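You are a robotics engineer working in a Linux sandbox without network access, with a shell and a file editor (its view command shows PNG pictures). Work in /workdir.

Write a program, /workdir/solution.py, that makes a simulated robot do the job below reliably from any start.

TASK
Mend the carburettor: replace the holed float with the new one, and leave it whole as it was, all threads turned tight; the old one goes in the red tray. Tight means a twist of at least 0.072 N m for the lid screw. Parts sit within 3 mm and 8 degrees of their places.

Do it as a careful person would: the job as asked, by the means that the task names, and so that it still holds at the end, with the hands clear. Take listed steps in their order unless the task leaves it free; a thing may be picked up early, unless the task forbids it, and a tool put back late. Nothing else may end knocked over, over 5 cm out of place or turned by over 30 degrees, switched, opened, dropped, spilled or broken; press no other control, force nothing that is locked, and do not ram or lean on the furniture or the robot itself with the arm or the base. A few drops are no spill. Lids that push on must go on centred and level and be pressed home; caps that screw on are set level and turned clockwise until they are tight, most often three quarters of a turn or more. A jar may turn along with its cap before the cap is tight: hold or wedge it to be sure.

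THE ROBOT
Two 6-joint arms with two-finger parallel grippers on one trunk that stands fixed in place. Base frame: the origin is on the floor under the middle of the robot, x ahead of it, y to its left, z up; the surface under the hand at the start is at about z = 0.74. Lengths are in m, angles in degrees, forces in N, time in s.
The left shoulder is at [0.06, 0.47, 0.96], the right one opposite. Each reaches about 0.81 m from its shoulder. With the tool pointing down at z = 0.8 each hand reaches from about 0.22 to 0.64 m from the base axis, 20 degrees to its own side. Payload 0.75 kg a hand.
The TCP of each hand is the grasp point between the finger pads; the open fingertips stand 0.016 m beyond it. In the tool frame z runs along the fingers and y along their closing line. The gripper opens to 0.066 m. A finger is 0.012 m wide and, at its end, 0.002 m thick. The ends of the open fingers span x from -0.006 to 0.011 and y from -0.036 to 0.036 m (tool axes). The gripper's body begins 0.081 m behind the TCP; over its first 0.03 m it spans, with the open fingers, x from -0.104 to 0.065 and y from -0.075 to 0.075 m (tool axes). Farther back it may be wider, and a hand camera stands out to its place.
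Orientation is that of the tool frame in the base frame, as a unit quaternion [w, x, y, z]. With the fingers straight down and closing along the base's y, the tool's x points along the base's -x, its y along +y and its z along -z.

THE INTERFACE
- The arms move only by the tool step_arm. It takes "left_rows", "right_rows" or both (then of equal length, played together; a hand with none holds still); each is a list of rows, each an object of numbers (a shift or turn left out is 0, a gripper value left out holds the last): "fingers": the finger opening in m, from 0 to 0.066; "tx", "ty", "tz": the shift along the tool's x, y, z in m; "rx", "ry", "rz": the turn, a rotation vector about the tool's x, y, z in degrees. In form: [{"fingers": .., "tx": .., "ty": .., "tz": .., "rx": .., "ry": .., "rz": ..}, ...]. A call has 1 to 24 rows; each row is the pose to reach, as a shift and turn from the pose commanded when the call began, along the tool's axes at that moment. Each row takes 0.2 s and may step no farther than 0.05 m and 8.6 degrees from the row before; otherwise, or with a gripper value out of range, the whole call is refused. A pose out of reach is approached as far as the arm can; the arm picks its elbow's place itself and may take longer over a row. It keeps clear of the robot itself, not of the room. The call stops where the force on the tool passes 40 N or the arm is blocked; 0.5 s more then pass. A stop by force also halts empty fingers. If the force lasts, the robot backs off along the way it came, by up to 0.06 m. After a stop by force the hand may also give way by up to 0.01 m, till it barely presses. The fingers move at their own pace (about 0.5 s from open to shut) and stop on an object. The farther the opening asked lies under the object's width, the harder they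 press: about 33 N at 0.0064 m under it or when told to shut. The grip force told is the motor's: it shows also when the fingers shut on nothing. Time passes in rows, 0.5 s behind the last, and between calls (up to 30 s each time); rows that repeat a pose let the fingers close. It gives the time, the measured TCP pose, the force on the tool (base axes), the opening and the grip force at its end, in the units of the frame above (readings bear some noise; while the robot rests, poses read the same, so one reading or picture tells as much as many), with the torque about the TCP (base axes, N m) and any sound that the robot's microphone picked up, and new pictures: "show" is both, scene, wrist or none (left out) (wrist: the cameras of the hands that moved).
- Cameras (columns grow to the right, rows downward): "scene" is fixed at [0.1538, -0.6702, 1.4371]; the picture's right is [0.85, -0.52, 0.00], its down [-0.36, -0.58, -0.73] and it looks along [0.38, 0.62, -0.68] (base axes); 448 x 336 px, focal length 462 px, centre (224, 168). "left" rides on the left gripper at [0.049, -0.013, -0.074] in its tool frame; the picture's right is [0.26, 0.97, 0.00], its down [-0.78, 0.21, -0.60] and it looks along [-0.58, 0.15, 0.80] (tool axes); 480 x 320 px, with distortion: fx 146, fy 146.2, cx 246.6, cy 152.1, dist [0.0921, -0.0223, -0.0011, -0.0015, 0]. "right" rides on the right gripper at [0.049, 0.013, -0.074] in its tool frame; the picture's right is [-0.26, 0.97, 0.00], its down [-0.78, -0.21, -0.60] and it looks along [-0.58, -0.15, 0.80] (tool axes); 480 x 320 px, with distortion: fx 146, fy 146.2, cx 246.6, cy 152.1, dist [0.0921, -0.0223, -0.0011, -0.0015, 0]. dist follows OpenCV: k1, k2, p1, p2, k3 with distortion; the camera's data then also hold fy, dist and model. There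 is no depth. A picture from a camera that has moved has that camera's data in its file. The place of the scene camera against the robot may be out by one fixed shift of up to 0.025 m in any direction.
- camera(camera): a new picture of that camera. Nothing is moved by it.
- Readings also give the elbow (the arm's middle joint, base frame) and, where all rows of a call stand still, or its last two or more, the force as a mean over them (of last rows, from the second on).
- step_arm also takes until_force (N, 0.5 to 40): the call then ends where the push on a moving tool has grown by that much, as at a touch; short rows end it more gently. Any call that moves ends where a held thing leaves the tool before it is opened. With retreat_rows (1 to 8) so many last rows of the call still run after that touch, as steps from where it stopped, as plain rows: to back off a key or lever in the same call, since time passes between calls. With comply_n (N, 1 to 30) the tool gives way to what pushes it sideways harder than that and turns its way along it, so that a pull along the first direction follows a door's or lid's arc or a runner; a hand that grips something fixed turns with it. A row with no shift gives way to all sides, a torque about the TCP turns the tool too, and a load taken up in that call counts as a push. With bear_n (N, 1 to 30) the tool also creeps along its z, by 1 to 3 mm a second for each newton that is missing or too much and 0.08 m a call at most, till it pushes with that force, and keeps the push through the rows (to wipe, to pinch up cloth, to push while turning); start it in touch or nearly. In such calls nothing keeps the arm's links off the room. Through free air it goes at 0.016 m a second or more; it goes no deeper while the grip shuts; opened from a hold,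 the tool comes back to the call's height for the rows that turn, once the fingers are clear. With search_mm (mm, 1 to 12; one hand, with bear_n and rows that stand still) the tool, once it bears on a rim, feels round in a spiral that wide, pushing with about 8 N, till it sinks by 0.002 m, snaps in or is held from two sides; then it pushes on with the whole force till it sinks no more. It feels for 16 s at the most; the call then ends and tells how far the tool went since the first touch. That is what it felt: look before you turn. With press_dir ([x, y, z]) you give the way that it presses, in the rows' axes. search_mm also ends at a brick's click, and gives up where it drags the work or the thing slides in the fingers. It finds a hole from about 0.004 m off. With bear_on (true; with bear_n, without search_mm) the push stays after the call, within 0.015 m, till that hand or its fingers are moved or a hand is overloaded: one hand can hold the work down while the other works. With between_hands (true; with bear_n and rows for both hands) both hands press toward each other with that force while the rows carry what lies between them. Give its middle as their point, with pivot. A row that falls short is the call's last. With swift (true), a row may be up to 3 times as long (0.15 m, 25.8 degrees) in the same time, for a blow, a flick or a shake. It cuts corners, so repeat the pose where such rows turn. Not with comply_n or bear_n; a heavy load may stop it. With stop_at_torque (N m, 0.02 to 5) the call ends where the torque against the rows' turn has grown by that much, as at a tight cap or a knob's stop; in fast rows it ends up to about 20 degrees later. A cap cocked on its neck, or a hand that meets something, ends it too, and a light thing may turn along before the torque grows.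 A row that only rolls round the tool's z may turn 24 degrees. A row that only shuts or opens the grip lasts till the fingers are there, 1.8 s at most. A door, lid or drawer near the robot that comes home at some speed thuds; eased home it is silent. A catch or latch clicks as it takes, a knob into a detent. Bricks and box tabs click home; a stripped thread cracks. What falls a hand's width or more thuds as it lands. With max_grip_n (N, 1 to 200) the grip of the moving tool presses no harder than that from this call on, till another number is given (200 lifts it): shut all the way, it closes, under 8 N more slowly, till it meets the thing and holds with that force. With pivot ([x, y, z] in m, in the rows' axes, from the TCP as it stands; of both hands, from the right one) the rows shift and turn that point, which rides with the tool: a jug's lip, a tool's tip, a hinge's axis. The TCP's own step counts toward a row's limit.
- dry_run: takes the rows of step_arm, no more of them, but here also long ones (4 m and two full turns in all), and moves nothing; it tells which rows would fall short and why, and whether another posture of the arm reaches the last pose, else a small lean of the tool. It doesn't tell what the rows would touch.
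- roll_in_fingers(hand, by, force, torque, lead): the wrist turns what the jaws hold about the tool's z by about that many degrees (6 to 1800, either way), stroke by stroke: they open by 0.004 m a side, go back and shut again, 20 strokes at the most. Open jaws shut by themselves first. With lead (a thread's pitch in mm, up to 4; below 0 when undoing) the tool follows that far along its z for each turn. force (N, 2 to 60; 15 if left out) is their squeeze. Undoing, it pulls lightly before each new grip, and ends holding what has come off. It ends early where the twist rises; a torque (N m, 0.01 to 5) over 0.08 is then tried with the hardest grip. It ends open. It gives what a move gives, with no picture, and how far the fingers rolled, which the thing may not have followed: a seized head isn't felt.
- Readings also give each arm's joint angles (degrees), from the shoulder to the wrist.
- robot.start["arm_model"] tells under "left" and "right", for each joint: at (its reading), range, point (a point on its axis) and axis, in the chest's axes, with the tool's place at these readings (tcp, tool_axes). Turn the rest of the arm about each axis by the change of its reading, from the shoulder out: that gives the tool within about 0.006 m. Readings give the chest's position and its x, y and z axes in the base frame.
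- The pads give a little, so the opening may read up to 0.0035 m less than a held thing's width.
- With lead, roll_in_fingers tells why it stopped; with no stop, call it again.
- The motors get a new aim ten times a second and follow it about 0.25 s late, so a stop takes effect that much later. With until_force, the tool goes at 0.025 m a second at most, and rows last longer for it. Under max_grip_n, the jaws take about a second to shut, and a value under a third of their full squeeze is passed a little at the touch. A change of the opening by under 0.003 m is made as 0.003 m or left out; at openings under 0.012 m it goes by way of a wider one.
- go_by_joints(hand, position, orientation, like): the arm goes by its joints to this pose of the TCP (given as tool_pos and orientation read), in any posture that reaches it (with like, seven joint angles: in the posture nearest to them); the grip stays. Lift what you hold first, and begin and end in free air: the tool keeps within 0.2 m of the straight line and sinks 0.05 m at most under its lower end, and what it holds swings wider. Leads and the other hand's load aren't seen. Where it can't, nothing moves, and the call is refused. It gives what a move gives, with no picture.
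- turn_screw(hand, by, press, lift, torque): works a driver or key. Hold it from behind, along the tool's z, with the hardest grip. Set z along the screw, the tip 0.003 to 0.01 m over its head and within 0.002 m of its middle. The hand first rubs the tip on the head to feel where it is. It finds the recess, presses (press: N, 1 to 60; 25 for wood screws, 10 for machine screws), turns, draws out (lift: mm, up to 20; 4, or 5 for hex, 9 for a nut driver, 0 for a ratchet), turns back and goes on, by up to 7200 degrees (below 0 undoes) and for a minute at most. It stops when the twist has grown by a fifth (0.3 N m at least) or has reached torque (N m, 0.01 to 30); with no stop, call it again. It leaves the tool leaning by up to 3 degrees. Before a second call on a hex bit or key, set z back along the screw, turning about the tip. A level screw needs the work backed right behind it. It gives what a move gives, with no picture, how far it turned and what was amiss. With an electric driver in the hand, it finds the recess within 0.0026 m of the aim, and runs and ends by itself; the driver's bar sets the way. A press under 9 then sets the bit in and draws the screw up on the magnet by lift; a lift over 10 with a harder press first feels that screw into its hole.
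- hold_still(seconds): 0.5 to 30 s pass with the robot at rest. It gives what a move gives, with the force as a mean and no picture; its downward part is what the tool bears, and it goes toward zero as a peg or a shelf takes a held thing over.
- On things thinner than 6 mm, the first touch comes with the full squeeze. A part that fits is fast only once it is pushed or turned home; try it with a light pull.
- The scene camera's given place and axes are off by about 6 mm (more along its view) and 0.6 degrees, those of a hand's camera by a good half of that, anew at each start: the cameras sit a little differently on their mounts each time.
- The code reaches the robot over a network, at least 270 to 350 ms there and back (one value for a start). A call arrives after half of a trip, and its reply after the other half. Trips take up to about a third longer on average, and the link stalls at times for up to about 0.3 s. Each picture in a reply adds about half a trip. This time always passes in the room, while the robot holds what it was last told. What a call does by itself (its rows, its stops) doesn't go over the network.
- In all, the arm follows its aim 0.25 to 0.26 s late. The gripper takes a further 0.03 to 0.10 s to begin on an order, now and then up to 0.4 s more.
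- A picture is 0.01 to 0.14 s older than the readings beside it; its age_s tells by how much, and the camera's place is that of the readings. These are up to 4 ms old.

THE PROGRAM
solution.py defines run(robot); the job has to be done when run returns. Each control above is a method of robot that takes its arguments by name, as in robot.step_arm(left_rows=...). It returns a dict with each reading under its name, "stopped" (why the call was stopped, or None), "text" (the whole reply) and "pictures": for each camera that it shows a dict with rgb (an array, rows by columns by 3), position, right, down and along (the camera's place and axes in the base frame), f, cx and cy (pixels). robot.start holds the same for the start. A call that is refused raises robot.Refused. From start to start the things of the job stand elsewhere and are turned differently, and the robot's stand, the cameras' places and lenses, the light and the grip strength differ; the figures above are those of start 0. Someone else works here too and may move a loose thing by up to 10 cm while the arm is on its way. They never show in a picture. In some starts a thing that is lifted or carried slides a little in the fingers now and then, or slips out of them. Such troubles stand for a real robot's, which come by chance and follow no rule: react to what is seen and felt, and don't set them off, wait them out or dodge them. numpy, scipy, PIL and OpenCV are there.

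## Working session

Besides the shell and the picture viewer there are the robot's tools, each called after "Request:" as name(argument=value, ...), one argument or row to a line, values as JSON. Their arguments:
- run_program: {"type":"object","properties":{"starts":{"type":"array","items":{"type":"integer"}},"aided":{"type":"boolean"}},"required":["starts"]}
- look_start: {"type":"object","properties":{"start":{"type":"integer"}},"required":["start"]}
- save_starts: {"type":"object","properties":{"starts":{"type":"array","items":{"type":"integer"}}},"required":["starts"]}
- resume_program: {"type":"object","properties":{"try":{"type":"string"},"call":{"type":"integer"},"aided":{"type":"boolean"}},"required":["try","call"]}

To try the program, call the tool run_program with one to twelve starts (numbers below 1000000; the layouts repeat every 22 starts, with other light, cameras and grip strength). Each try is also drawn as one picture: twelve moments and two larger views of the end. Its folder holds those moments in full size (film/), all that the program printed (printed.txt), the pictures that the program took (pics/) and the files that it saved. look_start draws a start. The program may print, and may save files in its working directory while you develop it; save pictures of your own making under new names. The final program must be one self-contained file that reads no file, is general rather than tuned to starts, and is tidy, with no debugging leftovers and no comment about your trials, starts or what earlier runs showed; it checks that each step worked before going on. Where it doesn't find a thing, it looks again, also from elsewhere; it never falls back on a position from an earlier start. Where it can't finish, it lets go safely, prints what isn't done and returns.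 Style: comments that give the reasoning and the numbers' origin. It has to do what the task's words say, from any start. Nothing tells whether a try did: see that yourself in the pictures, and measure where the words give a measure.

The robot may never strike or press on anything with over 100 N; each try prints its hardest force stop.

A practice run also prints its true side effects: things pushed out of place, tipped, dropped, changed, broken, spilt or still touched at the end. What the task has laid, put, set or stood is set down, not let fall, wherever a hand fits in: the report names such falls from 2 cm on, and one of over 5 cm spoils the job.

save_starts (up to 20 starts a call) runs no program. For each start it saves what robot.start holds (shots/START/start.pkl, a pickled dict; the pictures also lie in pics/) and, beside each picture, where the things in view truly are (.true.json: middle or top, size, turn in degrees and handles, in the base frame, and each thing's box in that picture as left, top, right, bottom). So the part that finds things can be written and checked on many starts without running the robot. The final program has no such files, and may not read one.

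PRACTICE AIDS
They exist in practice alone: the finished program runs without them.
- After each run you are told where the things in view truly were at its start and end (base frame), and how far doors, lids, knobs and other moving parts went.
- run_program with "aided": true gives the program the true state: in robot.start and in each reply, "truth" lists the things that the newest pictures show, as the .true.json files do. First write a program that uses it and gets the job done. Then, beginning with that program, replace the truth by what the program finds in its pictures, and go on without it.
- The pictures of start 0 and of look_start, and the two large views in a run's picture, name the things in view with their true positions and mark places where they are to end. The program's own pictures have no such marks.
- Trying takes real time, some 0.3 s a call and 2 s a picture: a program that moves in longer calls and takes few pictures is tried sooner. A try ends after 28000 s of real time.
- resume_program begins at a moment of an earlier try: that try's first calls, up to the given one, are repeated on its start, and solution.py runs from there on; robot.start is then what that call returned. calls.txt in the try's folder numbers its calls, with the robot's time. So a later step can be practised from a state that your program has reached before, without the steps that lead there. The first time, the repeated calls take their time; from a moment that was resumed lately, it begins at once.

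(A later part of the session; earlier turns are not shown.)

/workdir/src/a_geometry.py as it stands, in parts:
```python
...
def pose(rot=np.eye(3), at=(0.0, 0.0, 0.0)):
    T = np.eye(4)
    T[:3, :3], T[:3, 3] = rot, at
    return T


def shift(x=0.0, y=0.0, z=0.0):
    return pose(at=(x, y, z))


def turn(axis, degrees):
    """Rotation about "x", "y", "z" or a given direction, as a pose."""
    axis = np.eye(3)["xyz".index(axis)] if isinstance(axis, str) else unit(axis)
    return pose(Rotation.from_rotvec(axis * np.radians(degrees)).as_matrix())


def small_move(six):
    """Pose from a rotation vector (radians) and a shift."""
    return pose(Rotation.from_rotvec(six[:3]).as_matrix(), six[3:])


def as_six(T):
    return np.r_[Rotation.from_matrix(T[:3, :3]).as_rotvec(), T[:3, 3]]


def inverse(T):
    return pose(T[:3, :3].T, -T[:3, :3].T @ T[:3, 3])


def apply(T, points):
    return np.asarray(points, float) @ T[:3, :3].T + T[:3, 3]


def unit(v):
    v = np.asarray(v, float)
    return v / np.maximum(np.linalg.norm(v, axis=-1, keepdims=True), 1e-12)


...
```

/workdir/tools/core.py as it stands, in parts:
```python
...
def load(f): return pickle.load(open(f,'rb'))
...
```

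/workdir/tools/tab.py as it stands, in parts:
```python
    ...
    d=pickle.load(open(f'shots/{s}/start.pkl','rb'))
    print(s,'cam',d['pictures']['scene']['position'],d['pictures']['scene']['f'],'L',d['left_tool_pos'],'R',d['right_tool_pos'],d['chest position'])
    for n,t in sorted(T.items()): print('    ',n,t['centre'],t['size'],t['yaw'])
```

```bash
cd /workdir; head -102 runs/005_start0/printed.txt
```

```text
tx 1 [0.4 0.4 0.1] [0. 0. 0.] [-4.2, -4.0, -0.4] 7.0
tx 2 [0.7 0.9 0.3] [-0.    0.    0.11] [-3.1, -3.5, 0.5] 8.0
tx 3 [0.1  2.6  0.39] [-0.34 -0.34  0.23] [4.3, 2.9, 2.2] 9.0
tx 4 [1.2  3.1  0.99] [-0.34 -0.34  0.23] [4.3, 3.3, 0.9] 10.0
tx 5 [2.2  3.61 1.39] [-0.23 -0.34  0.23] [4.2, 3.3, 0.0] 11.0
tx 6 [3.8  3.02 3.89] [ 0.   -0.11  0.23] [5.4, 4.2, 0.5] 12.0
tx 5 [3.8  3.02 3.89] [ 0.   -0.11  0.23] [1.5, 2.4, 1.0] 13.1
tx 4 [4.   2.82 3.89] [0.   0.   0.23] [1.9, 1.9, 0.0] 14.1
tx 3 [4.3  2.62 3.89] [0.11 0.12 0.23] [-1.9, -1.6, 0.0] 15.1
tx 2 [4.3  2.62 3.89] [0.11 0.12 0.23] [-5.5, -3.9, -1.0] 16.1
tx 1 [3.3  3.21 2.19] [ 0.   -0.11  0.23] [-5.4, -5.6, -0.1] 17.2
tx 0 [3.1  3.31 1.99] [-0.11 -0.11  0.23] [-6.2, -5.1, -1.7] 18.2
tx -1 [2.4  4.31 1.38] [-0.11 -0.11  0.11] [-6.2, -5.8, -1.3] 19.2
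tx -2 [2.   4.7  1.08] [-0.11 -0.11  0.11] [-6.3, -4.5, -0.8] 20.2
tx -3 [1.   4.6  0.38] [-0.11 -0.11  0.  ] [-6.3, -5.6, -1.6] 21.2
tx -4 [0.6  4.3  0.78] [-0.11 -0.11  0.  ] [-7.7, -4.8, 0.6] 22.3
tx -5 [-0.6   4.9   0.68] [-0.11 -0.11  0.  ] [-6.2, -5.5, 0.3] 23.3
tx -6 [-2.1   5.6   0.08] [-0.23 -0.23  0.  ] [-7.1, -6.1, -0.2] 24.3
tx -5 [-2.1   5.5   0.08] [-0.23 -0.23  0.  ] [-3.6, -2.1, 0.2] 25.3
tx -4 [-2.1   5.6   0.08] [-0.23 -0.23  0.  ] [-2.9, -2.7, 0.0] 26.3
tx -3 [-2.4   5.9   0.18] [-0.34 -0.34  0.  ] [-0.3, 0.8, 0.1] 27.4
tx -2 [-2.6   5.9   0.38] [-0.34 -0.34  0.  ] [3.1, 2.4, 1.5] 28.4
tx -1 [-2.6   5.9   0.48] [-0.34 -0.34  0.  ] [3.7, 2.9, 1.5] 29.5
tx 0 [-1.1   4.81  2.38] [-0.11 -0.11  0.  ] [5.1, 4.2, 0.4] 30.5
ty 1 [-1.    4.71  2.58] [-0.11 -0.11  0.11] [5.3, 4.0, 1.2] 31.5
ty 2 [-1.1   4.81  2.58] [-0.11 -0.11  0.11] [3.3, 1.8, 0.8] 32.5
ty 3 [-1.2   4.81  2.58] [-0.11 -0.11  0.11] [-1.3, -1.2, 0.0] 33.5
ty 4 [-0.8   5.21  2.58] [-0.11 -0.11  0.23] [0.0, -1.1, -0.2] 34.5
ty 5 [0.   5.71 2.78] [-0.11 -0.11  0.23] [-3.6, -3.9, -1.4] 35.5
ty 6 [-0.5   6.01  1.28] [-0.11 -0.11  0.23] [-5.6, -6.1, -1.6] 36.5
ty 5 [-0.5   6.    1.18] [-0.11 -0.11  0.23] [-3.5, -3.5, 0.2] 37.5
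ty 4 [-0.8   6.3   1.17] [-0.11 -0.23  0.23] [-0.2, -0.9, 0.6] 38.6
ty 3 [-0.9   6.4   1.17] [-0.23 -0.23  0.23] [0.8, 1.2, 1.1] 39.5
ty 2 [-1.    6.6   1.17] [-0.23 -0.34  0.23] [3.5, 2.6, 1.2] 40.5
ty 1 [-0.8   6.41  1.67] [-0.23 -0.34  0.23] [3.2, 3.6, 2.1] 41.6
ty 0 [-0.8   6.41  1.67] [-0.23 -0.34  0.23] [4.1, 4.3, 0.6] 42.6
ty -1 [0.5  5.41 3.28] [ 0.   -0.11  0.23] [5.0, 4.2, 0.3] 43.6
ty -2 [1.2  4.62 5.48] [0.11 0.11 0.11] [5.7, 5.6, -1.4] 44.6
ty -3 [2.5  3.53 7.29] [0.23 0.23 0.11] [6.5, 6.2, -1.0] 45.7
ty -4 [2.5  2.83 7.99] [ 0.23  0.34 -0.  ] [7.2, 7.1, 0.2] 46.7
ty -5 [2.7  2.33 7.89] [ 0.23  0.34 -0.  ] [7.2, 6.4, -0.5] 47.7
ty -6 [1.7  0.73 7.6 ] [ 0.23  0.34 -0.  ] [7.5, 6.7, 0.3] 48.7
ty -5 [1.9  0.53 7.6 ] [ 0.23  0.34 -0.  ] [7.6, 6.4, -0.6] 49.8
ty -4 [1.9  0.53 7.6 ] [ 0.23  0.34 -0.  ] [3.5, 3.7, -1.6] 50.8
ty -3 [2.   0.33 7.6 ] [ 0.34  0.46 -0.  ] [1.5, 0.8, -1.8] 51.9
ty -2 [2.   0.33 7.6 ] [ 0.34  0.46 -0.  ] [0.8, 1.6, -1.0] 52.9
ty -1 [2.3  0.23 7.4 ] [ 0.34  0.46 -0.  ] [-2.6, -2.5, -2.4] 53.9
ty 0 [1.9  0.63 6.9 ] [0.34 0.46 0.11] [-3.6, -3.2, -2.4] 54.9
tz 1 [1.4  0.93 6.5 ] [0.23 0.34 0.11] [-1.0, -1.9, -1.1] 55.9
tz 2 [1.3  0.93 6.5 ] [0.23 0.34 0.11] [-0.7, -2.7, -1.7] 56.9
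tz 3 [0.9  1.33 6.49] [0.11 0.23 0.11] [-0.1, -1.9, 0.1] 57.9
tz 4 [-0.2   2.23  6.39] [-0.11 -0.11  0.11] [0.6, -0.2, 0.7] 58.9
tz 5 [-0.5   2.53  6.29] [-0.23 -0.23  0.12] [-0.4, -0.1, 1.4] 59.9
tz 6 [-0.8   2.83  6.29] [-0.23 -0.34  0.12] [-1.7, -1.9, 0.3] 60.9
tz 5 [-0.8   2.83  6.29] [-0.23 -0.34  0.12] [-2.4, -3.0, -0.4] 61.9
tz 4 [0.   2.33 6.49] [-0.11 -0.11  0.11] [-3.4, -2.6, -1.1] 62.9
tz 3 [0.5  1.93 6.49] [0.11 0.11 0.11] [-4.4, -3.2, -1.1] 63.9
tz 2 [0.9  1.72 6.19] [0.11 0.11 0.11] [-3.0, -2.3, -1.3] 64.9
tz 1 [0.9  1.72 6.19] [0.11 0.11 0.11] [-2.5, -1.9, -1.7] 66.0
tz 0 [1.1  1.42 5.59] [0.11 0.34 0.11] [-3.8, -4.1, -2.2] 67.0
tz -1 [1.1  1.42 5.59] [0.11 0.34 0.11] [-2.7, -2.6, -1.3] 68.0
tz -2 [1.4  1.22 5.1 ] [0.23 0.46 0.11] [-2.5, -3.1, -2.5] 69.0
tz -3 [1.5  1.12 5.1 ] [0.34 0.46 0.11] [-1.5, -1.9, -1.5] 70.0
tz -4 [1.9  0.72 5.1 ] [0.46 0.57 0.11] [-0.7, -1.7, -2.6] 71.0
tz -5 [1.6  1.12 4.6 ] [0.46 0.46 0.11] [-2.2, -2.6, -2.8] 72.0
tz -6 [1.3  1.11 3.7 ] [0.46 0.46 0.11] [0.3, -1.3, -2.4] 73.0
tz -5 [1.4  1.01 3.6 ] [0.46 0.46 0.11] [-0.2, 0.1, -2.3] 74.1
tz -4 [1.1  1.31 3.59] [0.34 0.34 0.11] [1.3, -0.7, -1.6] 75.1
tz -3 [0.6  1.91 3.49] [0.23 0.34 0.11] [3.1, 1.9, -0.9] 76.1
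tz -2 [0.6  1.91 3.49] [0.11 0.34 0.11] [3.9, 2.6, -0.9] 77.1
tz -1 [0.5  2.01 3.49] [0.11 0.23 0.11] [0.9, 1.0, -1.5] 78.2
tz 0 [0.2  2.31 3.49] [0.11 0.11 0.11] [1.0, 0.4, -0.3] 79.2
still [0.2  2.31 3.49] [0.11 0.11 0.11] [0.6, 0.5, -0.6] 81.0
still [0.2  2.31 3.49] [0.11 0.11 0.11] [0.9, -0.1, 0.9] 82.8
still [0.2  2.31 3.49] [0.11 0.11 0.11] [0.4, 1.0, -0.7] 84.6
shake [ 0.8 -1.4 -2.8] [0.7  2.52 3.79] [-0.    0.23  0.23] [6.3, 5.1, -0.6] 87.0
shake [-2.5  1.2  1.1] [-1.8   5.31  2.48] [-0.46 -0.11  0.23] [-2.7, -2.6, 0.6] 89.4
shake [-0.65  2.    0.85] [-1.6   5.61  2.58] [-0.46 -0.23  0.34] [2.8, 2.8, 0.2] 91.8
shake [ 2.275  2.9   -2.575] [1.8  6.21 3.58] [-0.    0.    0.46] [5.4, 4.8, -0.5] 94.2
shake [ 3.2375 -1.35    0.1125] [4.3  3.63 8.59] [0.11 0.23 0.23] [3.6, 4.0, -2.4] 96.7
shake [-0.2812  1.525   0.2563] [2.7  5.51 2.98] [0.   0.12 0.23] [-4.4, -2.8, -0.6] 99.2
shake [-1.3406  0.2625 -2.6719] [1.7  4.51 1.58] [ 0.11  0.11 -0.  ] [0.1, -0.4, -1.8] 101.6
shake [-2.9703  1.1313 -0.4359] [-1.2   5.4   0.38] [-0.34 -0.23  0.  ] [-3.4, -4.0, -0.2] 104.0
shake [-0.7852 -0.1344  2.782 ] [0.5  3.72 4.89] [-0.    0.11 -0.  ] [-2.4, -2.7, -0.5] 106.3
shake [2.5074 1.0328 2.291 ] [3.2  3.53 7.29] [0.11 0.34 0.34] [-0.6, 0.1, -1.0] 108.7
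shake [ 2.3537 -0.1836 -1.0545] [3.4  3.33 6.79] [0.11 0.34 0.34] [2.6, 2.5, -2.1] 111.2
shake [ 2.4769  0.1082 -1.6272] [3.2  3.53 6.39] [0.11 0.34 0.34] [4.1, 2.7, -1.5] 113.6
above [1.1384 2.3541 1.7864] [0.5  5.91 3.08] [-0.46 -0.23  0.34] [0.9, 1.2, 0.7] 115.4
above [-0.3308  1.5771 -0.2068] [-0.4   7.    0.17] [-0.46 -0.23  0.34] [1.6, 1.8, 1.8] 117.2
above [ 0.4346 -0.2115 -0.8034] [1.   5.41 2.18] [-0.23 -0.11  0.34] [6.0, 4.9, 1.8] 119.0
above [ 2.5173 -1.7057  0.2983] [3.3  3.6  0.89] [-0.46 -0.34  0.34] [4.7, 3.5, 1.3] 120.8
above [-1.2413  1.1471  1.8491] [-0.6   6.79 -1.83] [-0.69 -0.57  0.34] [-0.5, -0.4, 2.9] 122.6
above [-2.2207  2.8736 -1.6754] [-2.8   8.98 -5.54] [-0.69 -0.57  0.23] [0.7, 2.0, 2.1] 124.4
above [-2.1103 -0.6632 -1.1377] [-1.4   6.99 -2.03] [-0.57 -0.34  0.23] [3.7, 3.2, 1.5] 126.2
above [ 0.7448 -1.9316 -3.2689] [1.2  4.2  0.58] [-0.34 -0.11  0.23] [4.4, 4.0, 0.0] 128.1
above [-0.2276 -2.7658 -4.1344] [ 1.8   3.9  -0.82] [-0.23 -0.11  0.23] [2.4, 2.6, 0.8] 129.9
above [ 0.3862 -2.5829 -1.0672] [ 1.    4.3  -0.12] [-0.46 -0.34  0.23] [3.2, 2.9, 1.7] 131.8
above [-1.6069  1.4085 -1.3336] [-2.    6.98 -5.03] [-0.8  -0.69  0.23] [-0.4, 0.8, 2.3] 133.6
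above [-3.2034  1.5043  1.9332] [-3.1   7.99 -1.93] [-0.69 -0.57  0.23] [-0.6, 0.0, 1.9] 135.4
time: 135.4
left_tool_pos: [0.2987, 0.2478, 0.9984]
left_orientation: [-0.001, 0.0, 1.0, -0.002]
```

```bash
cd /workdir; cat > tools/jan.py <<'E'
from core import *
import re
d=load('/workdir/shots/0/start.pkl'); m=d['arm_model']['right']
J=[0,1,3,4,5,6]
ax=unit(np.array(m['axis'])[J]); pt=np.array(m['point'])[J]+d['chest position']; q0=np.array(m['at'])[J]
u,_,v=np.linalg.svd(np.array(m['tool_axes']).T); T0=pose(u@v,np.array(m['tcp'])+d['chest position'])
def fk(q):
    T=np.eye(4)
    for a,p,x in zip(ax,pt,q-q0): T=T@shift(*p)@turn(a,x)@shift(*-p)
    return T@T0
def ik(T,q):
    q=q.copy()
    for _ in range(10):
        F=fk(q); Jm=np.array([as_six(inverse(F)@fk(q+e*1e-3))/1e-3 for e in np.eye(6)]).T
        q+=np.linalg.solve(Jm,as_six(inverse(F)@T))
    return q
B=pose(np.diag([-1.,1,-1]),(0.433,-0.14,0.89)); qb=ik(B,np.array([41.,33,73,0,73,42]))
print(qb)
for l in open('/workdir/runs/005_start0/printed.txt').read().split('\n')[:99]:
    v=[np.array(list(map(float,x.replace(',',' ').split()))) for x in re.findall(r'\[(.*?)\]',l)]
    w=l.split()
    if w[0]=='still': continue
    if w[0][0]=='t': c=np.zeros(3); c['xyz'.index(w[0][1])]=int(w[1])
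    else: c=v.pop(0)
    qc=ik(B@shift(*c*MM),qb)-qb; qm=ik(B@small_move(np.r_[np.radians(v[1]),v[0]*MM]),qb)-qb
    print(w[0],c.round(1),'cmd',qc[[0,1,2,4]].round(2),'meas',qm[[0,1,2,4]].round(2),'lag',(qc-qm).round(2),v[2])
E
cd tools; python3 jan.py
```

```text
[41.504 32.694 74.874  0.037 72.468 41.445]
tx [1. 0. 0.] cmd [ 0.08 -0.15  0.26 -0.11] meas [ 0.06 -0.    0.02 -0.02] lag [ 0.01 -0.15  0.24  0.   -0.09  0.01] [-4.2 -4.  -0.4]
tx [2. 0. 0.] cmd [ 0.15 -0.3   0.52 -0.22] meas [ 0.13  0.03  0.   -0.04] lag [ 0.02 -0.33  0.52 -0.   -0.18 -0.09] [-3.1 -3.5  0.5]
tx [3. 0. 0.] cmd [ 0.23 -0.45  0.77 -0.33] meas [ 0.22  0.02  0.04 -0.54] lag [ 0.01 -0.47  0.73 -0.03  0.22 -0.21] [4.3 2.9 2.2]
tx [4. 0. 0.] cmd [ 0.31 -0.59  1.03 -0.44] meas [ 0.35 -0.04  0.27 -0.71] lag [-0.04 -0.55  0.76 -0.03  0.27 -0.26] [4.3 3.3 0.9]
tx [5. 0. 0.] cmd [ 0.38 -0.74  1.28 -0.55] meas [ 0.5  -0.04  0.35 -0.72] lag [-0.12 -0.7   0.93  0.06  0.17 -0.37] [4.2 3.3 0. ]
tx [6. 0. 0.] cmd [ 0.46 -0.88  1.54 -0.65] meas [ 0.58  0.03  0.73 -0.84] lag [-0.12 -0.92  0.81  0.08  0.19 -0.37] [5.4 4.2 0.5]
tx [5. 0. 0.] cmd [ 0.38 -0.74  1.28 -0.55] meas [ 0.58  0.03  0.73 -0.84] lag [-0.2  -0.77  0.56  0.08  0.29 -0.45] [1.5 2.4 1. ]
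tx [4. 0. 0.] cmd [ 0.31 -0.59  1.03 -0.44] meas [ 0.55  0.03  0.73 -0.76] lag [-0.24 -0.62  0.3  -0.    0.32 -0.47] [1.9 1.9 0. ]
tx [3. 0. 0.] cmd [ 0.23 -0.45  0.77 -0.33] meas [ 0.56  0.07  0.65 -0.56] lag [-0.33 -0.52  0.12  0.    0.24 -0.56] [-1.9 -1.6  0. ]
tx [2. 0. 0.] cmd [ 0.15 -0.3   0.52 -0.22] meas [ 0.56  0.07  0.65 -0.56] lag [-0.4  -0.37 -0.14  0.    0.34 -0.63] [-5.5 -3.9 -1. ]
tx [1. 0. 0.] cmd [ 0.08 -0.15  0.26 -0.11] meas [ 0.56  0.02  0.41 -0.51] lag [-0.48 -0.17 -0.15  0.08  0.4  -0.74] [-5.4 -5.6 -0.1]
tx [0. 0. 0.] cmd [ 0. -0.  0. -0.] meas [ 0.52 -0.    0.4  -0.56] lag [-0.52  0.   -0.4  -0.01  0.56 -0.75] [-6.2 -5.1 -1.7]
tx [-1.  0.  0.] cmd [-0.08  0.15 -0.26  0.11] meas [ 0.55  0.2  -0.06 -0.29] lag [-0.63 -0.05 -0.2  -0.01  0.4  -0.73] [-6.2 -5.8 -1.3]
tx [-2.  0.  0.] cmd [-0.15  0.3  -0.52  0.22] meas [ 0.55  0.29 -0.28 -0.16] lag [-0.7   0.01 -0.24 -0.01  0.38 -0.81] [-6.3 -4.5 -0.8]
tx [-3.  0.  0.] cmd [-0.23  0.45 -0.79  0.34] meas [ 0.47  0.38 -0.58  0.05] lag [-0.69  0.07 -0.2  -0.01  0.29 -0.69] [-6.3 -5.6 -1.6]
tx [-4.  0.  0.] cmd [-0.3   0.6  -1.05  0.45] meas [ 0.41  0.42 -0.58  0.  ] lag [-0.71  0.18 -0.47 -0.01  0.45 -0.71] [-7.7 -4.8  0.6]
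tx [-5.  0.  0.] cmd [-0.38  0.75 -1.32  0.56] meas [ 0.37  0.68 -1.05  0.21] lag [-0.75  0.08 -0.27 -0.01  0.35 -0.75] [-6.2 -5.5  0.3]
tx [-6.  0.  0.] cmd [-0.45  0.91 -1.58  0.68] meas [ 0.31  0.84 -1.45  0.29] lag [-0.76  0.07 -0.13 -0.02  0.39 -0.76] [-7.1 -6.1 -0.2]
tx [-5.  0.  0.] cmd [-0.38  0.75 -1.32  0.56] meas [ 0.3   0.83 -1.43  0.28] lag [-0.68 -0.07  0.11 -0.02  0.29 -0.68] [-3.6 -2.1  0.2]
tx [-4.  0.  0.] cmd [-0.3   0.6  -1.05  0.45] meas [ 0.31  0.84 -1.45  0.29] lag [-0.61 -0.24  0.4  -0.02  0.16 -0.61] [-2.9 -2.7  0. ]
tx [-3.  0.  0.] cmd [-0.23  0.45 -0.79  0.34] meas [ 0.31  0.82 -1.4   0.1 ] lag [-0.54 -0.37  0.61 -0.03  0.24 -0.53] [-0.3  0.8  0.1]
tx [-2.  0.  0.] cmd [-0.15  0.3  -0.52  0.22] meas [ 0.3   0.87 -1.44  0.09] lag [-0.45 -0.57  0.91 -0.03  0.13 -0.44] [3.1 2.4 1.5]
tx [-1.  0.  0.] cmd [-0.08  0.15 -0.26  0.11] meas [ 0.3   0.87 -1.43  0.07] lag [-0.37 -0.72  1.17 -0.03  0.04 -0.36] [3.7 2.9 1.5]
tx [0. 0. 0.] cmd [ 0. -0.  0. -0.] meas [ 0.32  0.85 -1.    0.  ] lag [-0.32 -0.85  1.   -0.01 -0.   -0.32] [5.1 4.2 0.4]
ty [0. 1. 0.] cmd [ 0.09  0.13 -0.23  0.1 ] meas [ 0.32  0.83 -0.94 -0.05] lag [-0.24 -0.7   0.7  -0.01  0.15 -0.34] [5.3 4.  1.2]
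ty [0. 2. 0.] cmd [ 0.17  0.27 -0.46  0.2 ] meas [ 0.32  0.86 -0.98 -0.03] lag [-0.15 -0.59  0.52 -0.01  0.23 -0.26] [3.3 1.8 0.8]
ty [0. 3. 0.] cmd [ 0.26  0.4  -0.7   0.3 ] meas [ 0.32  0.87 -1.01 -0.02] lag [-0.06 -0.48  0.32 -0.01  0.32 -0.17] [-1.3 -1.2  0. ]
ty [0. 4. 0.] cmd [ 0.34  0.53 -0.93  0.4 ] meas [ 0.38  0.87 -1.   -0.02] lag [-0.04 -0.34  0.07 -0.01  0.42 -0.27] [ 0.  -1.1 -0.2]
ty [0. 5. 0.] cmd [ 0.43  0.67 -1.16  0.5 ] meas [ 0.48  0.83 -0.89 -0.09] lag [-0.06 -0.16 -0.27 -0.01  0.59 -0.28] [-3.6 -3.9 -1.4]
ty [0. 6. 0.] cmd [ 0.51  0.8  -1.4   0.6 ] meas [ 0.47  0.85 -1.23  0.22] lag [ 0.04 -0.05 -0.17 -0.01  0.38 -0.19] [-5.6 -6.1 -1.6]
ty [0. 5. 0.] cmd [ 0.43  0.67 -1.16  0.5 ] meas [ 0.47  0.84 -1.23  0.24] lag [-0.04 -0.17  0.07 -0.01  0.26 -0.27] [-3.5 -3.5  0.2]
ty [0. 4. 0.] cmd [ 0.34  0.53 -0.93  0.4 ] meas [ 0.51  0.86 -1.27  0.17] lag [-0.16 -0.33  0.35  0.08  0.23 -0.42] [-0.2 -0.9  0.6]
ty [0. 3. 0.] cmd [ 0.26  0.4  -0.7   0.3 ] meas [ 0.47  0.84 -1.23  0.06] lag [-0.21 -0.44  0.53 -0.02  0.23 -0.44] [0.8 1.2 1.1]
ty [0. 2. 0.] cmd [ 0.17  0.27 -0.46  0.2 ] meas [ 0.51  0.82 -1.2  -0.03] lag [-0.34 -0.56  0.74  0.06  0.23 -0.59] [3.5 2.6 1.2]
ty [0. 1. 0.] cmd [ 0.09  0.13 -0.23  0.1 ] meas [ 0.51  0.8  -1.06 -0.15] lag [-0.42 -0.66  0.83  0.06  0.25 -0.67] [3.2 3.6 2.1]
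ty [0. 0. 0.] cmd [ 0. -0.  0. -0.] meas [ 0.51  0.8  -1.06 -0.15] lag [-0.51 -0.8   1.06  0.06  0.15 -0.76] [4.1 4.3 0.6]
ty [ 0. -1.  0.] cmd [-0.09 -0.13  0.23 -0.1 ] meas [ 0.53  0.8  -0.74 -0.14] lag [-0.62 -0.93  0.96  0.08  0.05 -0.87] [5.  4.2 0.3]
ty [ 0. -2.  0.] cmd [-0.17 -0.26  0.46 -0.19] meas [ 0.49  0.89 -0.46 -0.28] lag [-0.66 -1.16  0.92  0.01  0.08 -0.78] [ 5.7  5.6 -1.4]
ty [ 0. -3.  0.] cmd [-0.26 -0.39  0.69 -0.29] meas [ 0.5   0.79  0.08 -0.55] lag [-0.76 -1.19  0.61  0.02  0.26 -0.88] [ 6.5  6.2 -1. ]
ty [ 0. -4.  0.] cmd [-0.35 -0.52  0.91 -0.39] meas [ 0.41  0.8   0.2  -0.6 ] lag [-0.76 -1.33  0.71 -0.06  0.21 -0.74] [7.2 7.1 0.2]
ty [ 0. -5.  0.] cmd [-0.43 -0.65  1.14 -0.48] meas [ 0.38  0.7   0.36 -0.66] lag [-0.82 -1.35  0.78 -0.06  0.17 -0.8 ] [ 7.2  6.4 -0.5]
ty [ 0. -6.  0.] cmd [-0.52 -0.78  1.36 -0.58] meas [ 0.17  0.62  0.45 -0.66] lag [-0.69 -1.4   0.91 -0.06  0.08 -0.67] [7.5 6.7 0.3]
ty [ 0. -5.  0.] cmd [-0.43 -0.65  1.14 -0.48] meas [ 0.17  0.56  0.54 -0.7 ] lag [-0.6  -1.22  0.59 -0.06  0.22 -0.58] [ 7.6  6.4 -0.6]
ty [ 0. -4.  0.] cmd [-0.35 -0.52  0.91 -0.39] meas [ 0.17  0.56  0.54 -0.7 ] lag [-0.52 -1.09  0.37 -0.06  0.31 -0.5 ] [ 3.5  3.7 -1.6]
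ty [ 0. -3.  0.] cmd [-0.26 -0.39  0.69 -0.29] meas [ 0.16  0.63  0.42 -0.49] lag [-0.42 -1.03  0.26 -0.05  0.19 -0.4 ] [ 1.5  0.8 -1.8]
ty [ 0. -2.  0.] cmd [-0.17 -0.26  0.46 -0.19] meas [ 0.16  0.63  0.42 -0.49] lag [-0.33 -0.9   0.04 -0.05  0.29 -0.32] [ 0.8  1.6 -1. ]
ty [ 0. -1.  0.] cmd [-0.09 -0.13  0.23 -0.1 ] meas [ 0.17  0.56  0.5  -0.5 ] lag [-0.26 -0.7  -0.27 -0.05  0.4  -0.24] [-2.6 -2.5 -2.4]
ty [0. 0. 0.] cmd [ 0. -0.  0. -0.] meas [ 0.18  0.64  0.27 -0.34] lag [-0.18 -0.64 -0.27 -0.06  0.34 -0.27] [-3.6 -3.2 -2.4]
tz [0. 0. 1.] cmd [-0.    0.06  0.09 -0.15] meas [ 0.17  0.62  0.23 -0.44] lag [-0.17 -0.55 -0.14 -0.06  0.29 -0.26] [-1.  -1.9 -1.1]
tz [0. 0. 2.] cmd [-0.    0.13  0.18 -0.31] meas [ 0.16  0.63  0.2  -0.43] lag [-0.16 -0.5  -0.02 -0.06  0.12 -0.25] [-0.7 -2.7 -1.7]
tz [0. 0. 3.] cmd [-0.    0.19  0.27 -0.46] meas [ 0.15  0.63  0.2  -0.59] lag [-0.15 -0.44  0.07 -0.07  0.13 -0.24] [-0.1 -1.9  0.1]
tz [0. 0. 4.] cmd [-0.    0.26  0.36 -0.61] meas [ 0.17  0.63  0.19 -0.97] lag [-0.17 -0.37  0.17 -0.01  0.36 -0.28] [ 0.6 -0.2  0.7]
tz [0. 0. 5.] cmd [-0.    0.32  0.44 -0.76] meas [ 0.17  0.59  0.23 -1.15] lag [-0.17 -0.27  0.21 -0.02  0.38 -0.29] [-0.4 -0.1  1.4]
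tz [0. 0. 6.] cmd [-0.    0.39  0.53 -0.92] meas [ 0.2   0.62  0.19 -1.21] lag [-0.2  -0.23  0.34  0.06  0.29 -0.34] [-1.7 -1.9  0.3]
tz [0. 0. 5.] cmd [-0.    0.32  0.44 -0.76] meas [ 0.2   0.62  0.19 -1.21] lag [-0.2  -0.29  0.26  0.06  0.45 -0.34] [-2.4 -3.  -0.4]
tz [0. 0. 4.] cmd [-0.    0.26  0.36 -0.61] meas [ 0.2   0.62  0.22 -1.  ] lag [-0.2  -0.36  0.13 -0.01  0.38 -0.3 ] [-3.4 -2.6 -1.1]
tz [0. 0. 3.] cmd [-0.    0.19  0.27 -0.46] meas [ 0.21  0.71  0.07 -0.62] lag [-0.21 -0.51  0.2   0.01  0.16 -0.32] [-4.4 -3.2 -1.1]
tz [0. 0. 2.] cmd [-0.    0.13  0.18 -0.31] meas [ 0.22  0.6   0.19 -0.64] lag [-0.22 -0.47 -0.02  0.01  0.33 -0.33] [-3.  -2.3 -1.3]
tz [0. 0. 1.] cmd [-0.    0.06  0.09 -0.15] meas [ 0.22  0.6   0.19 -0.64] lag [-0.22 -0.54 -0.1   0.01  0.49 -0.33] [-2.5 -1.9 -1.7]
tz [0. 0. 0.] cmd [ 0. -0.  0. -0.] meas [ 0.15  0.61  0.06 -0.34] lag [-0.15 -0.61 -0.06 -0.15  0.34 -0.21] [-3.8 -4.1 -2.2]
tz [ 0.  0. -1.] cmd [ 0.   -0.06 -0.09  0.15] meas [ 0.15  0.61  0.06 -0.34] lag [-0.15 -0.67 -0.15 -0.15  0.49 -0.21] [-2.7 -2.6 -1.3]
tz [ 0.  0. -2.] cmd [ 0.   -0.13 -0.18  0.31] meas [ 0.16  0.62 -0.07 -0.06] lag [-0.16 -0.75 -0.12 -0.14  0.37 -0.22] [-2.5 -3.1 -2.5]
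tz [ 0.  0. -3.] cmd [ 0.   -0.19 -0.27  0.46] meas [ 0.19  0.65 -0.11  0.03] lag [-0.19 -0.83 -0.17 -0.06  0.43 -0.28] [-1.5 -1.9 -1.5]
tz [ 0.  0. -4.] cmd [ 0.   -0.25 -0.37  0.62] meas [ 0.19  0.65 -0.11  0.19] lag [-0.19 -0.9  -0.26 -0.04  0.43 -0.29] [-0.7 -1.7 -2.6]
tz [ 0.  0. -5.] cmd [ 0.   -0.31 -0.46  0.77] meas [ 0.23  0.66 -0.22  0.21] lag [-0.23 -0.97 -0.24  0.04  0.56 -0.35] [-2.2 -2.6 -2.8]
tz [ 0.  0. -6.] cmd [ 0.   -0.37 -0.56  0.93] meas [ 0.21  0.64 -0.38  0.38] lag [-0.21 -1.01 -0.18  0.04  0.54 -0.33] [ 0.3 -1.3 -2.4]
tz [ 0.  0. -5.] cmd [ 0.   -0.31 -0.46  0.77] meas [ 0.21  0.61 -0.34  0.38] lag [-0.21 -0.92 -0.13  0.04  0.39 -0.33] [-0.2  0.1 -2.3]
tz [ 0.  0. -4.] cmd [ 0.   -0.25 -0.37  0.62] meas [ 0.21  0.57 -0.28  0.19] lag [-0.21 -0.82 -0.09  0.03  0.43 -0.33] [ 1.3 -0.7 -1.6]
tz [ 0.  0. -3.] cmd [ 0.   -0.19 -0.27  0.46] meas [ 0.19  0.67 -0.47  0.21] lag [-0.19 -0.86  0.19 -0.06  0.26 -0.28] [ 3.1  1.9 -0.9]
tz [ 0.  0. -2.] cmd [ 0.   -0.13 -0.18  0.31] meas [ 0.15  0.61 -0.37  0.08] lag [-0.15 -0.74  0.19 -0.15  0.22 -0.22] [ 3.9  2.6 -0.9]
tz [ 0.  0. -1.] cmd [ 0.   -0.06 -0.09  0.15] meas [ 0.18  0.58 -0.32 -0.02] lag [-0.18 -0.65  0.23 -0.07  0.17 -0.27] [ 0.9  1.  -1.5]
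tz [0. 0. 0.] cmd [ 0. -0.  0. -0.] meas [ 0.22  0.61 -0.36 -0.09] lag [-0.22 -0.61  0.36  0.01  0.09 -0.33] [ 1.   0.4 -0.3]
shake [ 0.8 -1.4 -2.8] cmd [-0.06 -0.48  0.27  0.21] meas [ 0.21  0.59 -0.27 -0.15] lag [-0.27 -1.07  0.54 -0.16  0.36 -0.45] [ 6.3  5.1 -0.6]
shake [-2.5  1.2  1.1] cmd [-0.09  0.6  -0.83  0.23] meas [ 0.21  0.86 -1.01 -0.24] lag [-0.3  -0.26  0.17 -0.28  0.47 -0.44] [-2.7 -2.6  0.6]
shake [-0.6  2.   0.8] cmd [ 0.12  0.42 -0.56  0.14] meas [ 0.28  0.82 -0.91 -0.39] lag [-0.16 -0.4   0.35 -0.2   0.53 -0.44] [2.8 2.8 0.2]
shake [ 2.3  2.9 -2.6] cmd [ 0.42 -0.11 -0.32  0.43] meas [ 0.67  0.79 -0.66 -0.13] lag [-0.25 -0.9   0.34 -0.    0.56 -0.7 ] [ 5.4  4.8 -0.5]
shake [ 3.2 -1.4  0.1] cmd [ 0.13 -0.65  1.15 -0.5 ] meas [ 0.61  0.57  0.73 -1.05] lag [-0.48 -1.22  0.43 -0.08  0.55 -0.69] [ 3.6  4.  -2.4]
shake [-0.3  1.5  0.3] cmd [ 0.11  0.26 -0.4   0.14] meas [ 0.65  0.58 -0.42 -0.07] lag [-0.54 -0.32  0.02 -0.09  0.22 -0.74] [-4.4 -2.8 -0.6]
shake [-1.3  0.3 -2.7] cmd [-0.08  0.07 -0.66  0.59] meas [ 0.52  0.56 -0.65  0.25] lag [-0.6  -0.49 -0.    0.01  0.33 -0.6 ] [ 0.1 -0.4 -1.8]
shake [-3.   1.1 -0.4] cmd [-0.13  0.57 -1.08  0.51] meas [ 0.33  0.65 -1.05  0.01] lag [-0.46 -0.08 -0.03 -0.11  0.51 -0.43] [-3.4 -4.  -0.2]
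shake [-0.8 -0.1  2.8] cmd [-0.07  0.28  0.08 -0.35] meas [ 0.33  0.79 -0.4  -0.31] lag [-0.4  -0.51  0.47 -0.08 -0.04 -0.38] [-2.4 -2.7 -0.5]
shake [2.5 1.  2.3] cmd [ 0.28 -0.09  0.62 -0.53] meas [ 0.49  0.69  0.26 -0.62] lag [-0.21 -0.78  0.36 -0.15  0.1  -0.5 ] [-0.6  0.1 -1. ]
shake [ 2.4 -0.2 -1.1] cmd [ 0.16 -0.44  0.56 -0.11] meas [ 0.49  0.6   0.31 -0.59] lag [-0.32 -1.04  0.24 -0.15  0.47 -0.61] [ 2.6  2.5 -2.1]
shake [ 2.5  0.1 -1.6] cmd [ 0.2  -0.46  0.47 -0.01] meas [ 0.49  0.63  0.18 -0.49] lag [-0.29 -1.09  0.29 -0.15  0.48 -0.58] [ 4.1  2.7 -1.5]
above [1.1 2.4 1.8] cmd [ 0.29  0.26 -0.09 -0.17] meas [ 0.47  0.57 -0.38 -0.67] lag [-0.18 -0.32  0.3  -0.2   0.5  -0.46] [0.9 1.2 0.7]
above [-0.3  1.6 -0.2] cmd [ 0.11  0.25 -0.47  0.22] meas [ 0.49  0.67 -1.14 -0.01] lag [-0.38 -0.43  0.67 -0.2   0.24 -0.66] [1.6 1.8 1.8]
above [ 0.4 -0.2 -0.8] cmd [ 0.01 -0.14  0.09  0.05] meas [ 0.5   0.54 -0.51 -0.27] lag [-0.49 -0.69  0.6  -0.1   0.32 -0.79] [6.  4.9 1.8]
above [ 2.5 -1.7  0.3] cmd [ 0.05 -0.58  1.07 -0.49] meas [ 0.52 -0.34  0.78 -1.  ] lag [-0.47 -0.24  0.29 -0.12  0.51 -0.77] [4.7 3.5 1.3]
above [-1.2  1.1  1.8] cmd [ 0.    0.45 -0.42 -0.03] meas [ 0.48  0.26 -0.82 -0.33] lag [-0.48  0.19  0.4  -0.14  0.3  -0.78] [-0.5 -0.4  2.9]
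above [-2.2  2.9 -1.7] cmd [ 0.08  0.61 -1.4   0.79] meas [ 0.5   0.67 -2.27  0.71] lag [-0.42 -0.06  0.87 -0.14  0.08 -0.61] [0.7 2.  2.1]
above [-2.1 -0.7 -1.1] cmd [-0.22  0.16 -0.5   0.34] meas [ 0.41  0.58 -1.41  0.2 ] lag [-0.63 -0.42  0.91 -0.21  0.15 -0.8 ] [3.7 3.2 1.5]
above [ 0.7 -1.9 -3.3] cmd [-0.11 -0.57  0.34  0.23] meas [ 0.38  0.2  -0.23 -0.28] lag [-0.49 -0.77  0.57 -0.19  0.51 -0.66] [4.4 4.  0. ]
above [-0.2 -2.8 -4.1] cmd [-0.26 -0.59  0.19  0.39] meas [ 0.43  0.03 -0.22 -0.05] lag [-0.69 -0.62  0.42 -0.1   0.44 -0.89] [2.4 2.6 0.8]
above [ 0.4 -2.6 -1.1] cmd [-0.19 -0.46  0.59 -0.13] meas [ 0.4   0.03 -0.07 -0.52] lag [-0.59 -0.49  0.66 -0.12  0.39 -0.79] [3.2 2.9 1.7]
above [-1.6  1.4 -1.3] cmd [-0.    0.34 -0.87  0.52] meas [ 0.39  0.19 -1.33  0.09] lag [-0.39  0.15  0.47 -0.14  0.43 -0.58] [-0.4  0.8  2.3]
above [-3.2  1.5  1.9] cmd [-0.11  0.8  -1.01  0.21] meas [ 0.39  0.8  -1.77  0.09] lag [-0.51  0.    0.76 -0.14  0.12 -0.7 ] [-0.6  0.   1.9]
```

```bash
cd /workdir; cat > tools/kcal.py <<'E'
from core import *
from scipy.optimize import least_squares
p,V=load('carbfit.pkl')
J=[0,1,3,4,5,6]
class K:
    def __init__(s,d,h):
        m=d['arm_model'][h]; s.ax=unit(np.array(m['axis'])[J]); s.pt=np.array(m['point'])[J]+d['chest position']; s.q0=np.array(m['at'])[J]
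        u,_,v=np.linalg.svd(np.array(m['tool_axes']).T); s.T0=pose(u@v,np.array(m['tcp'])+d['chest position'])
    def fk(s,q,full=False):
        T=np.eye(4); A=[];P=[]
        for a,p,x in zip(s.ax,s.pt,q-s.q0):
            A.append(T[:3,:3]@a); P.append(apply(T,p)); T=T@shift(*p)@turn(a,x)@shift(*-p)
        return (T@s.T0,np.array(A),np.array(P)) if full else T@s.T0
    def ik(s,T,q):
        q=q.copy()
        for _ in range(6):
            F=s.fk(q); Jm=np.array([as_six(inverse(F)@s.fk(q+e*1e-3))/1e-3 for e in np.eye(6)]).T
            q+=np.linalg.solve(Jm,as_six(inverse(F)@T))
        return q
    def grav(s,q):
        T,A,P=s.fk(q,True); ms=[((P[1]+P[2])/2,.8,1),((P[2]+P[4])/2,.75,2),(apply(T,(-.01,0,-.11)),.8,5)]
        return np.array([sum(np.cross(c-P[j],[0,0,-9.8*m])@A[j] for c,m,l in ms if l>=j) for j in range(6)])
for s,h in ((1,'right'),(2,'left'),(6,'right'),(12,'right')):
    d=load(f'/workdir/shots/{s}/start.pkl'); k=K(d,h); W=[v for v in V if v['name'].startswith(f'{s}_')]
    for v in W:
        qr=np.array(v['last'][h+'_joint angles'])[J]; v['q']=k.ik(v['tool'],qr); v['g']=k.grav(v['q'])
        v['true']=shift(*v['c'])@inverse(v['T'])@inverse(v['mount'])
    print(s,'ik-read',np.abs([v['q']-np.array(v['last'][h+'_joint angles'])[J] for v in W]).mean(0))
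    for mode in (0,1,2):
        def res(x):
            r=[]
            for v in W:
                T=shift(*x[6:9]*MM)@k.fk(v['q']+x[:6]+x[9:15]*v['g']*(mode>0))@small_move(np.r_[np.radians(x[15:18]),x[18:21]*MM]*(mode>1))
                e=as_six(inverse(T)@v['true']); r+=list(np.degrees(e[:3])/.2)+list(e[3:]*1000/.4)
            return np.r_[r,x[:6]/3,x[6:9]/10,x[9:15]/.5,x[15:18]/.3,x[18:21]/1]
        o=least_squares(res,np.zeros(21)); r=o.fun[:-21].reshape(-1,6)
        print('  ',mode,o.x.round(2),'rms',(r.std(0)*([.2]*3+[.4]*3)).round(2))
E
cd tools; python3 kcal.py
```

```text
1 ik-read [0.04  0.087 0.157 0.032 0.087 0.054]
   0 [ 0.82  0.74 -0.44 -3.85 -0.43 -2.53 -3.48  5.01  3.81  0.    0.    0.    0.    0.    0.    0.    0.    0.    0.    0.    0.  ] rms [0.12 0.25 0.22 0.45 0.35 0.28]
   1 [ 0.86  1.44 -0.79 -3.85 -0.5  -2.49 -3.63  4.38  5.35  0.   -0.05  0.05 -0.    0.08 -0.    0.    0.    0.    0.    0.    0.  ] rms [0.11 0.25 0.22 0.44 0.34 0.27]
   2 [ 1.05  1.25 -0.35 -3.96 -0.32 -2.27 -2.43  3.1   3.95  0.   -0.04 -0.1  -0.18 -0.09 -0.   -0.18  0.1  -0.02  0.06  0.38 -0.44] rms [0.11 0.25 0.21 0.41 0.3  0.26]
2 ik-read [0.041 0.79  1.612 0.036 0.78  0.043]
   0 [-0.45  0.4  -0.17  1.51  0.76 -0.33  2.47  1.21  3.14  0.    0.    0.    0.    0.    0.    0.    0.    0.    0.    0.    0.  ] rms [0.18 0.19 0.15 0.44 0.45 0.38]
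   1 [-0.58 -0.86  0.09  1.46  1.   -0.48  2.15 -0.47 -0.55  0.    0.09  0.    0.77 -0.24  0.    0.    0.    0.    0.    0.    0.  ] rms [0.17 0.2  0.11 0.41 0.42 0.35]
   2 [-0.49 -0.5  -0.42  1.59  0.88 -0.38  2.82  0.92  1.24 -0.    0.07  0.12  0.86 -0.05  0.   -0.12 -0.17  0.   -0.01 -0.15  0.15] rms [0.16 0.18 0.11 0.41 0.43 0.34]
6 ik-read [0.144 0.293 0.204 0.042 0.311 0.175]
   0 [-0.11  0.7  -0.48 -0.63 -1.4  -1.67 -8.06  3.3   5.52  0.    0.    0.    0.    0.    0.    0.    0.    0.    0.    0.    0.  ] rms [0.13 0.25 0.15 0.59 0.48 0.49]
   1 [-0.02  2.76 -1.82 -0.64 -1.44 -1.6  -9.69  1.26  8.76 -0.   -0.17  0.2   1.12  0.68 -0.    0.    0.    0.    0.    0.    0.  ] rms [0.14 0.28 0.15 0.47 0.31 0.34]
   2 [ 0.06  2.08 -1.63 -0.61 -1.24 -1.5  -7.94  0.76  5.52 -0.   -0.12  0.17  0.16  0.06 -0.   -0.   -0.05 -0.01  0.94  0.57 -1.68] rms [0.12 0.23 0.15 0.3  0.26 0.34]
12 ik-read [0.023 0.059 0.067 0.077 0.05  0.052]
   0 [-0.44  0.01  0.52  0.72  1.92 -1.54  8.78  1.19  0.56  0.    0.    0.    0.    0.    0.    0.    0.    0.    0.    0.    0.  ] rms [0.11 0.25 0.09 0.31 0.36 0.38]
   1 [-0.46 -0.4   1.48  0.72  2.06 -1.55  8.44  1.15 -0.1  -0.    0.05 -0.33 -0.18 -0.06 -0.    0.    0.    0.    0.    0.    0.  ] rms [0.12 0.25 0.08 0.31 0.33 0.35]
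   2 [-0.33 -0.06  1.27  0.79  1.97 -1.43  8.93 -0.42  1.35 -0.    0.03 -0.31 -0.13  0.07 -0.    0.12 -0.02 -0.01 -0.11  0.21  0.45] rms [0.1  0.25 0.09 0.33 0.28 0.35]
```

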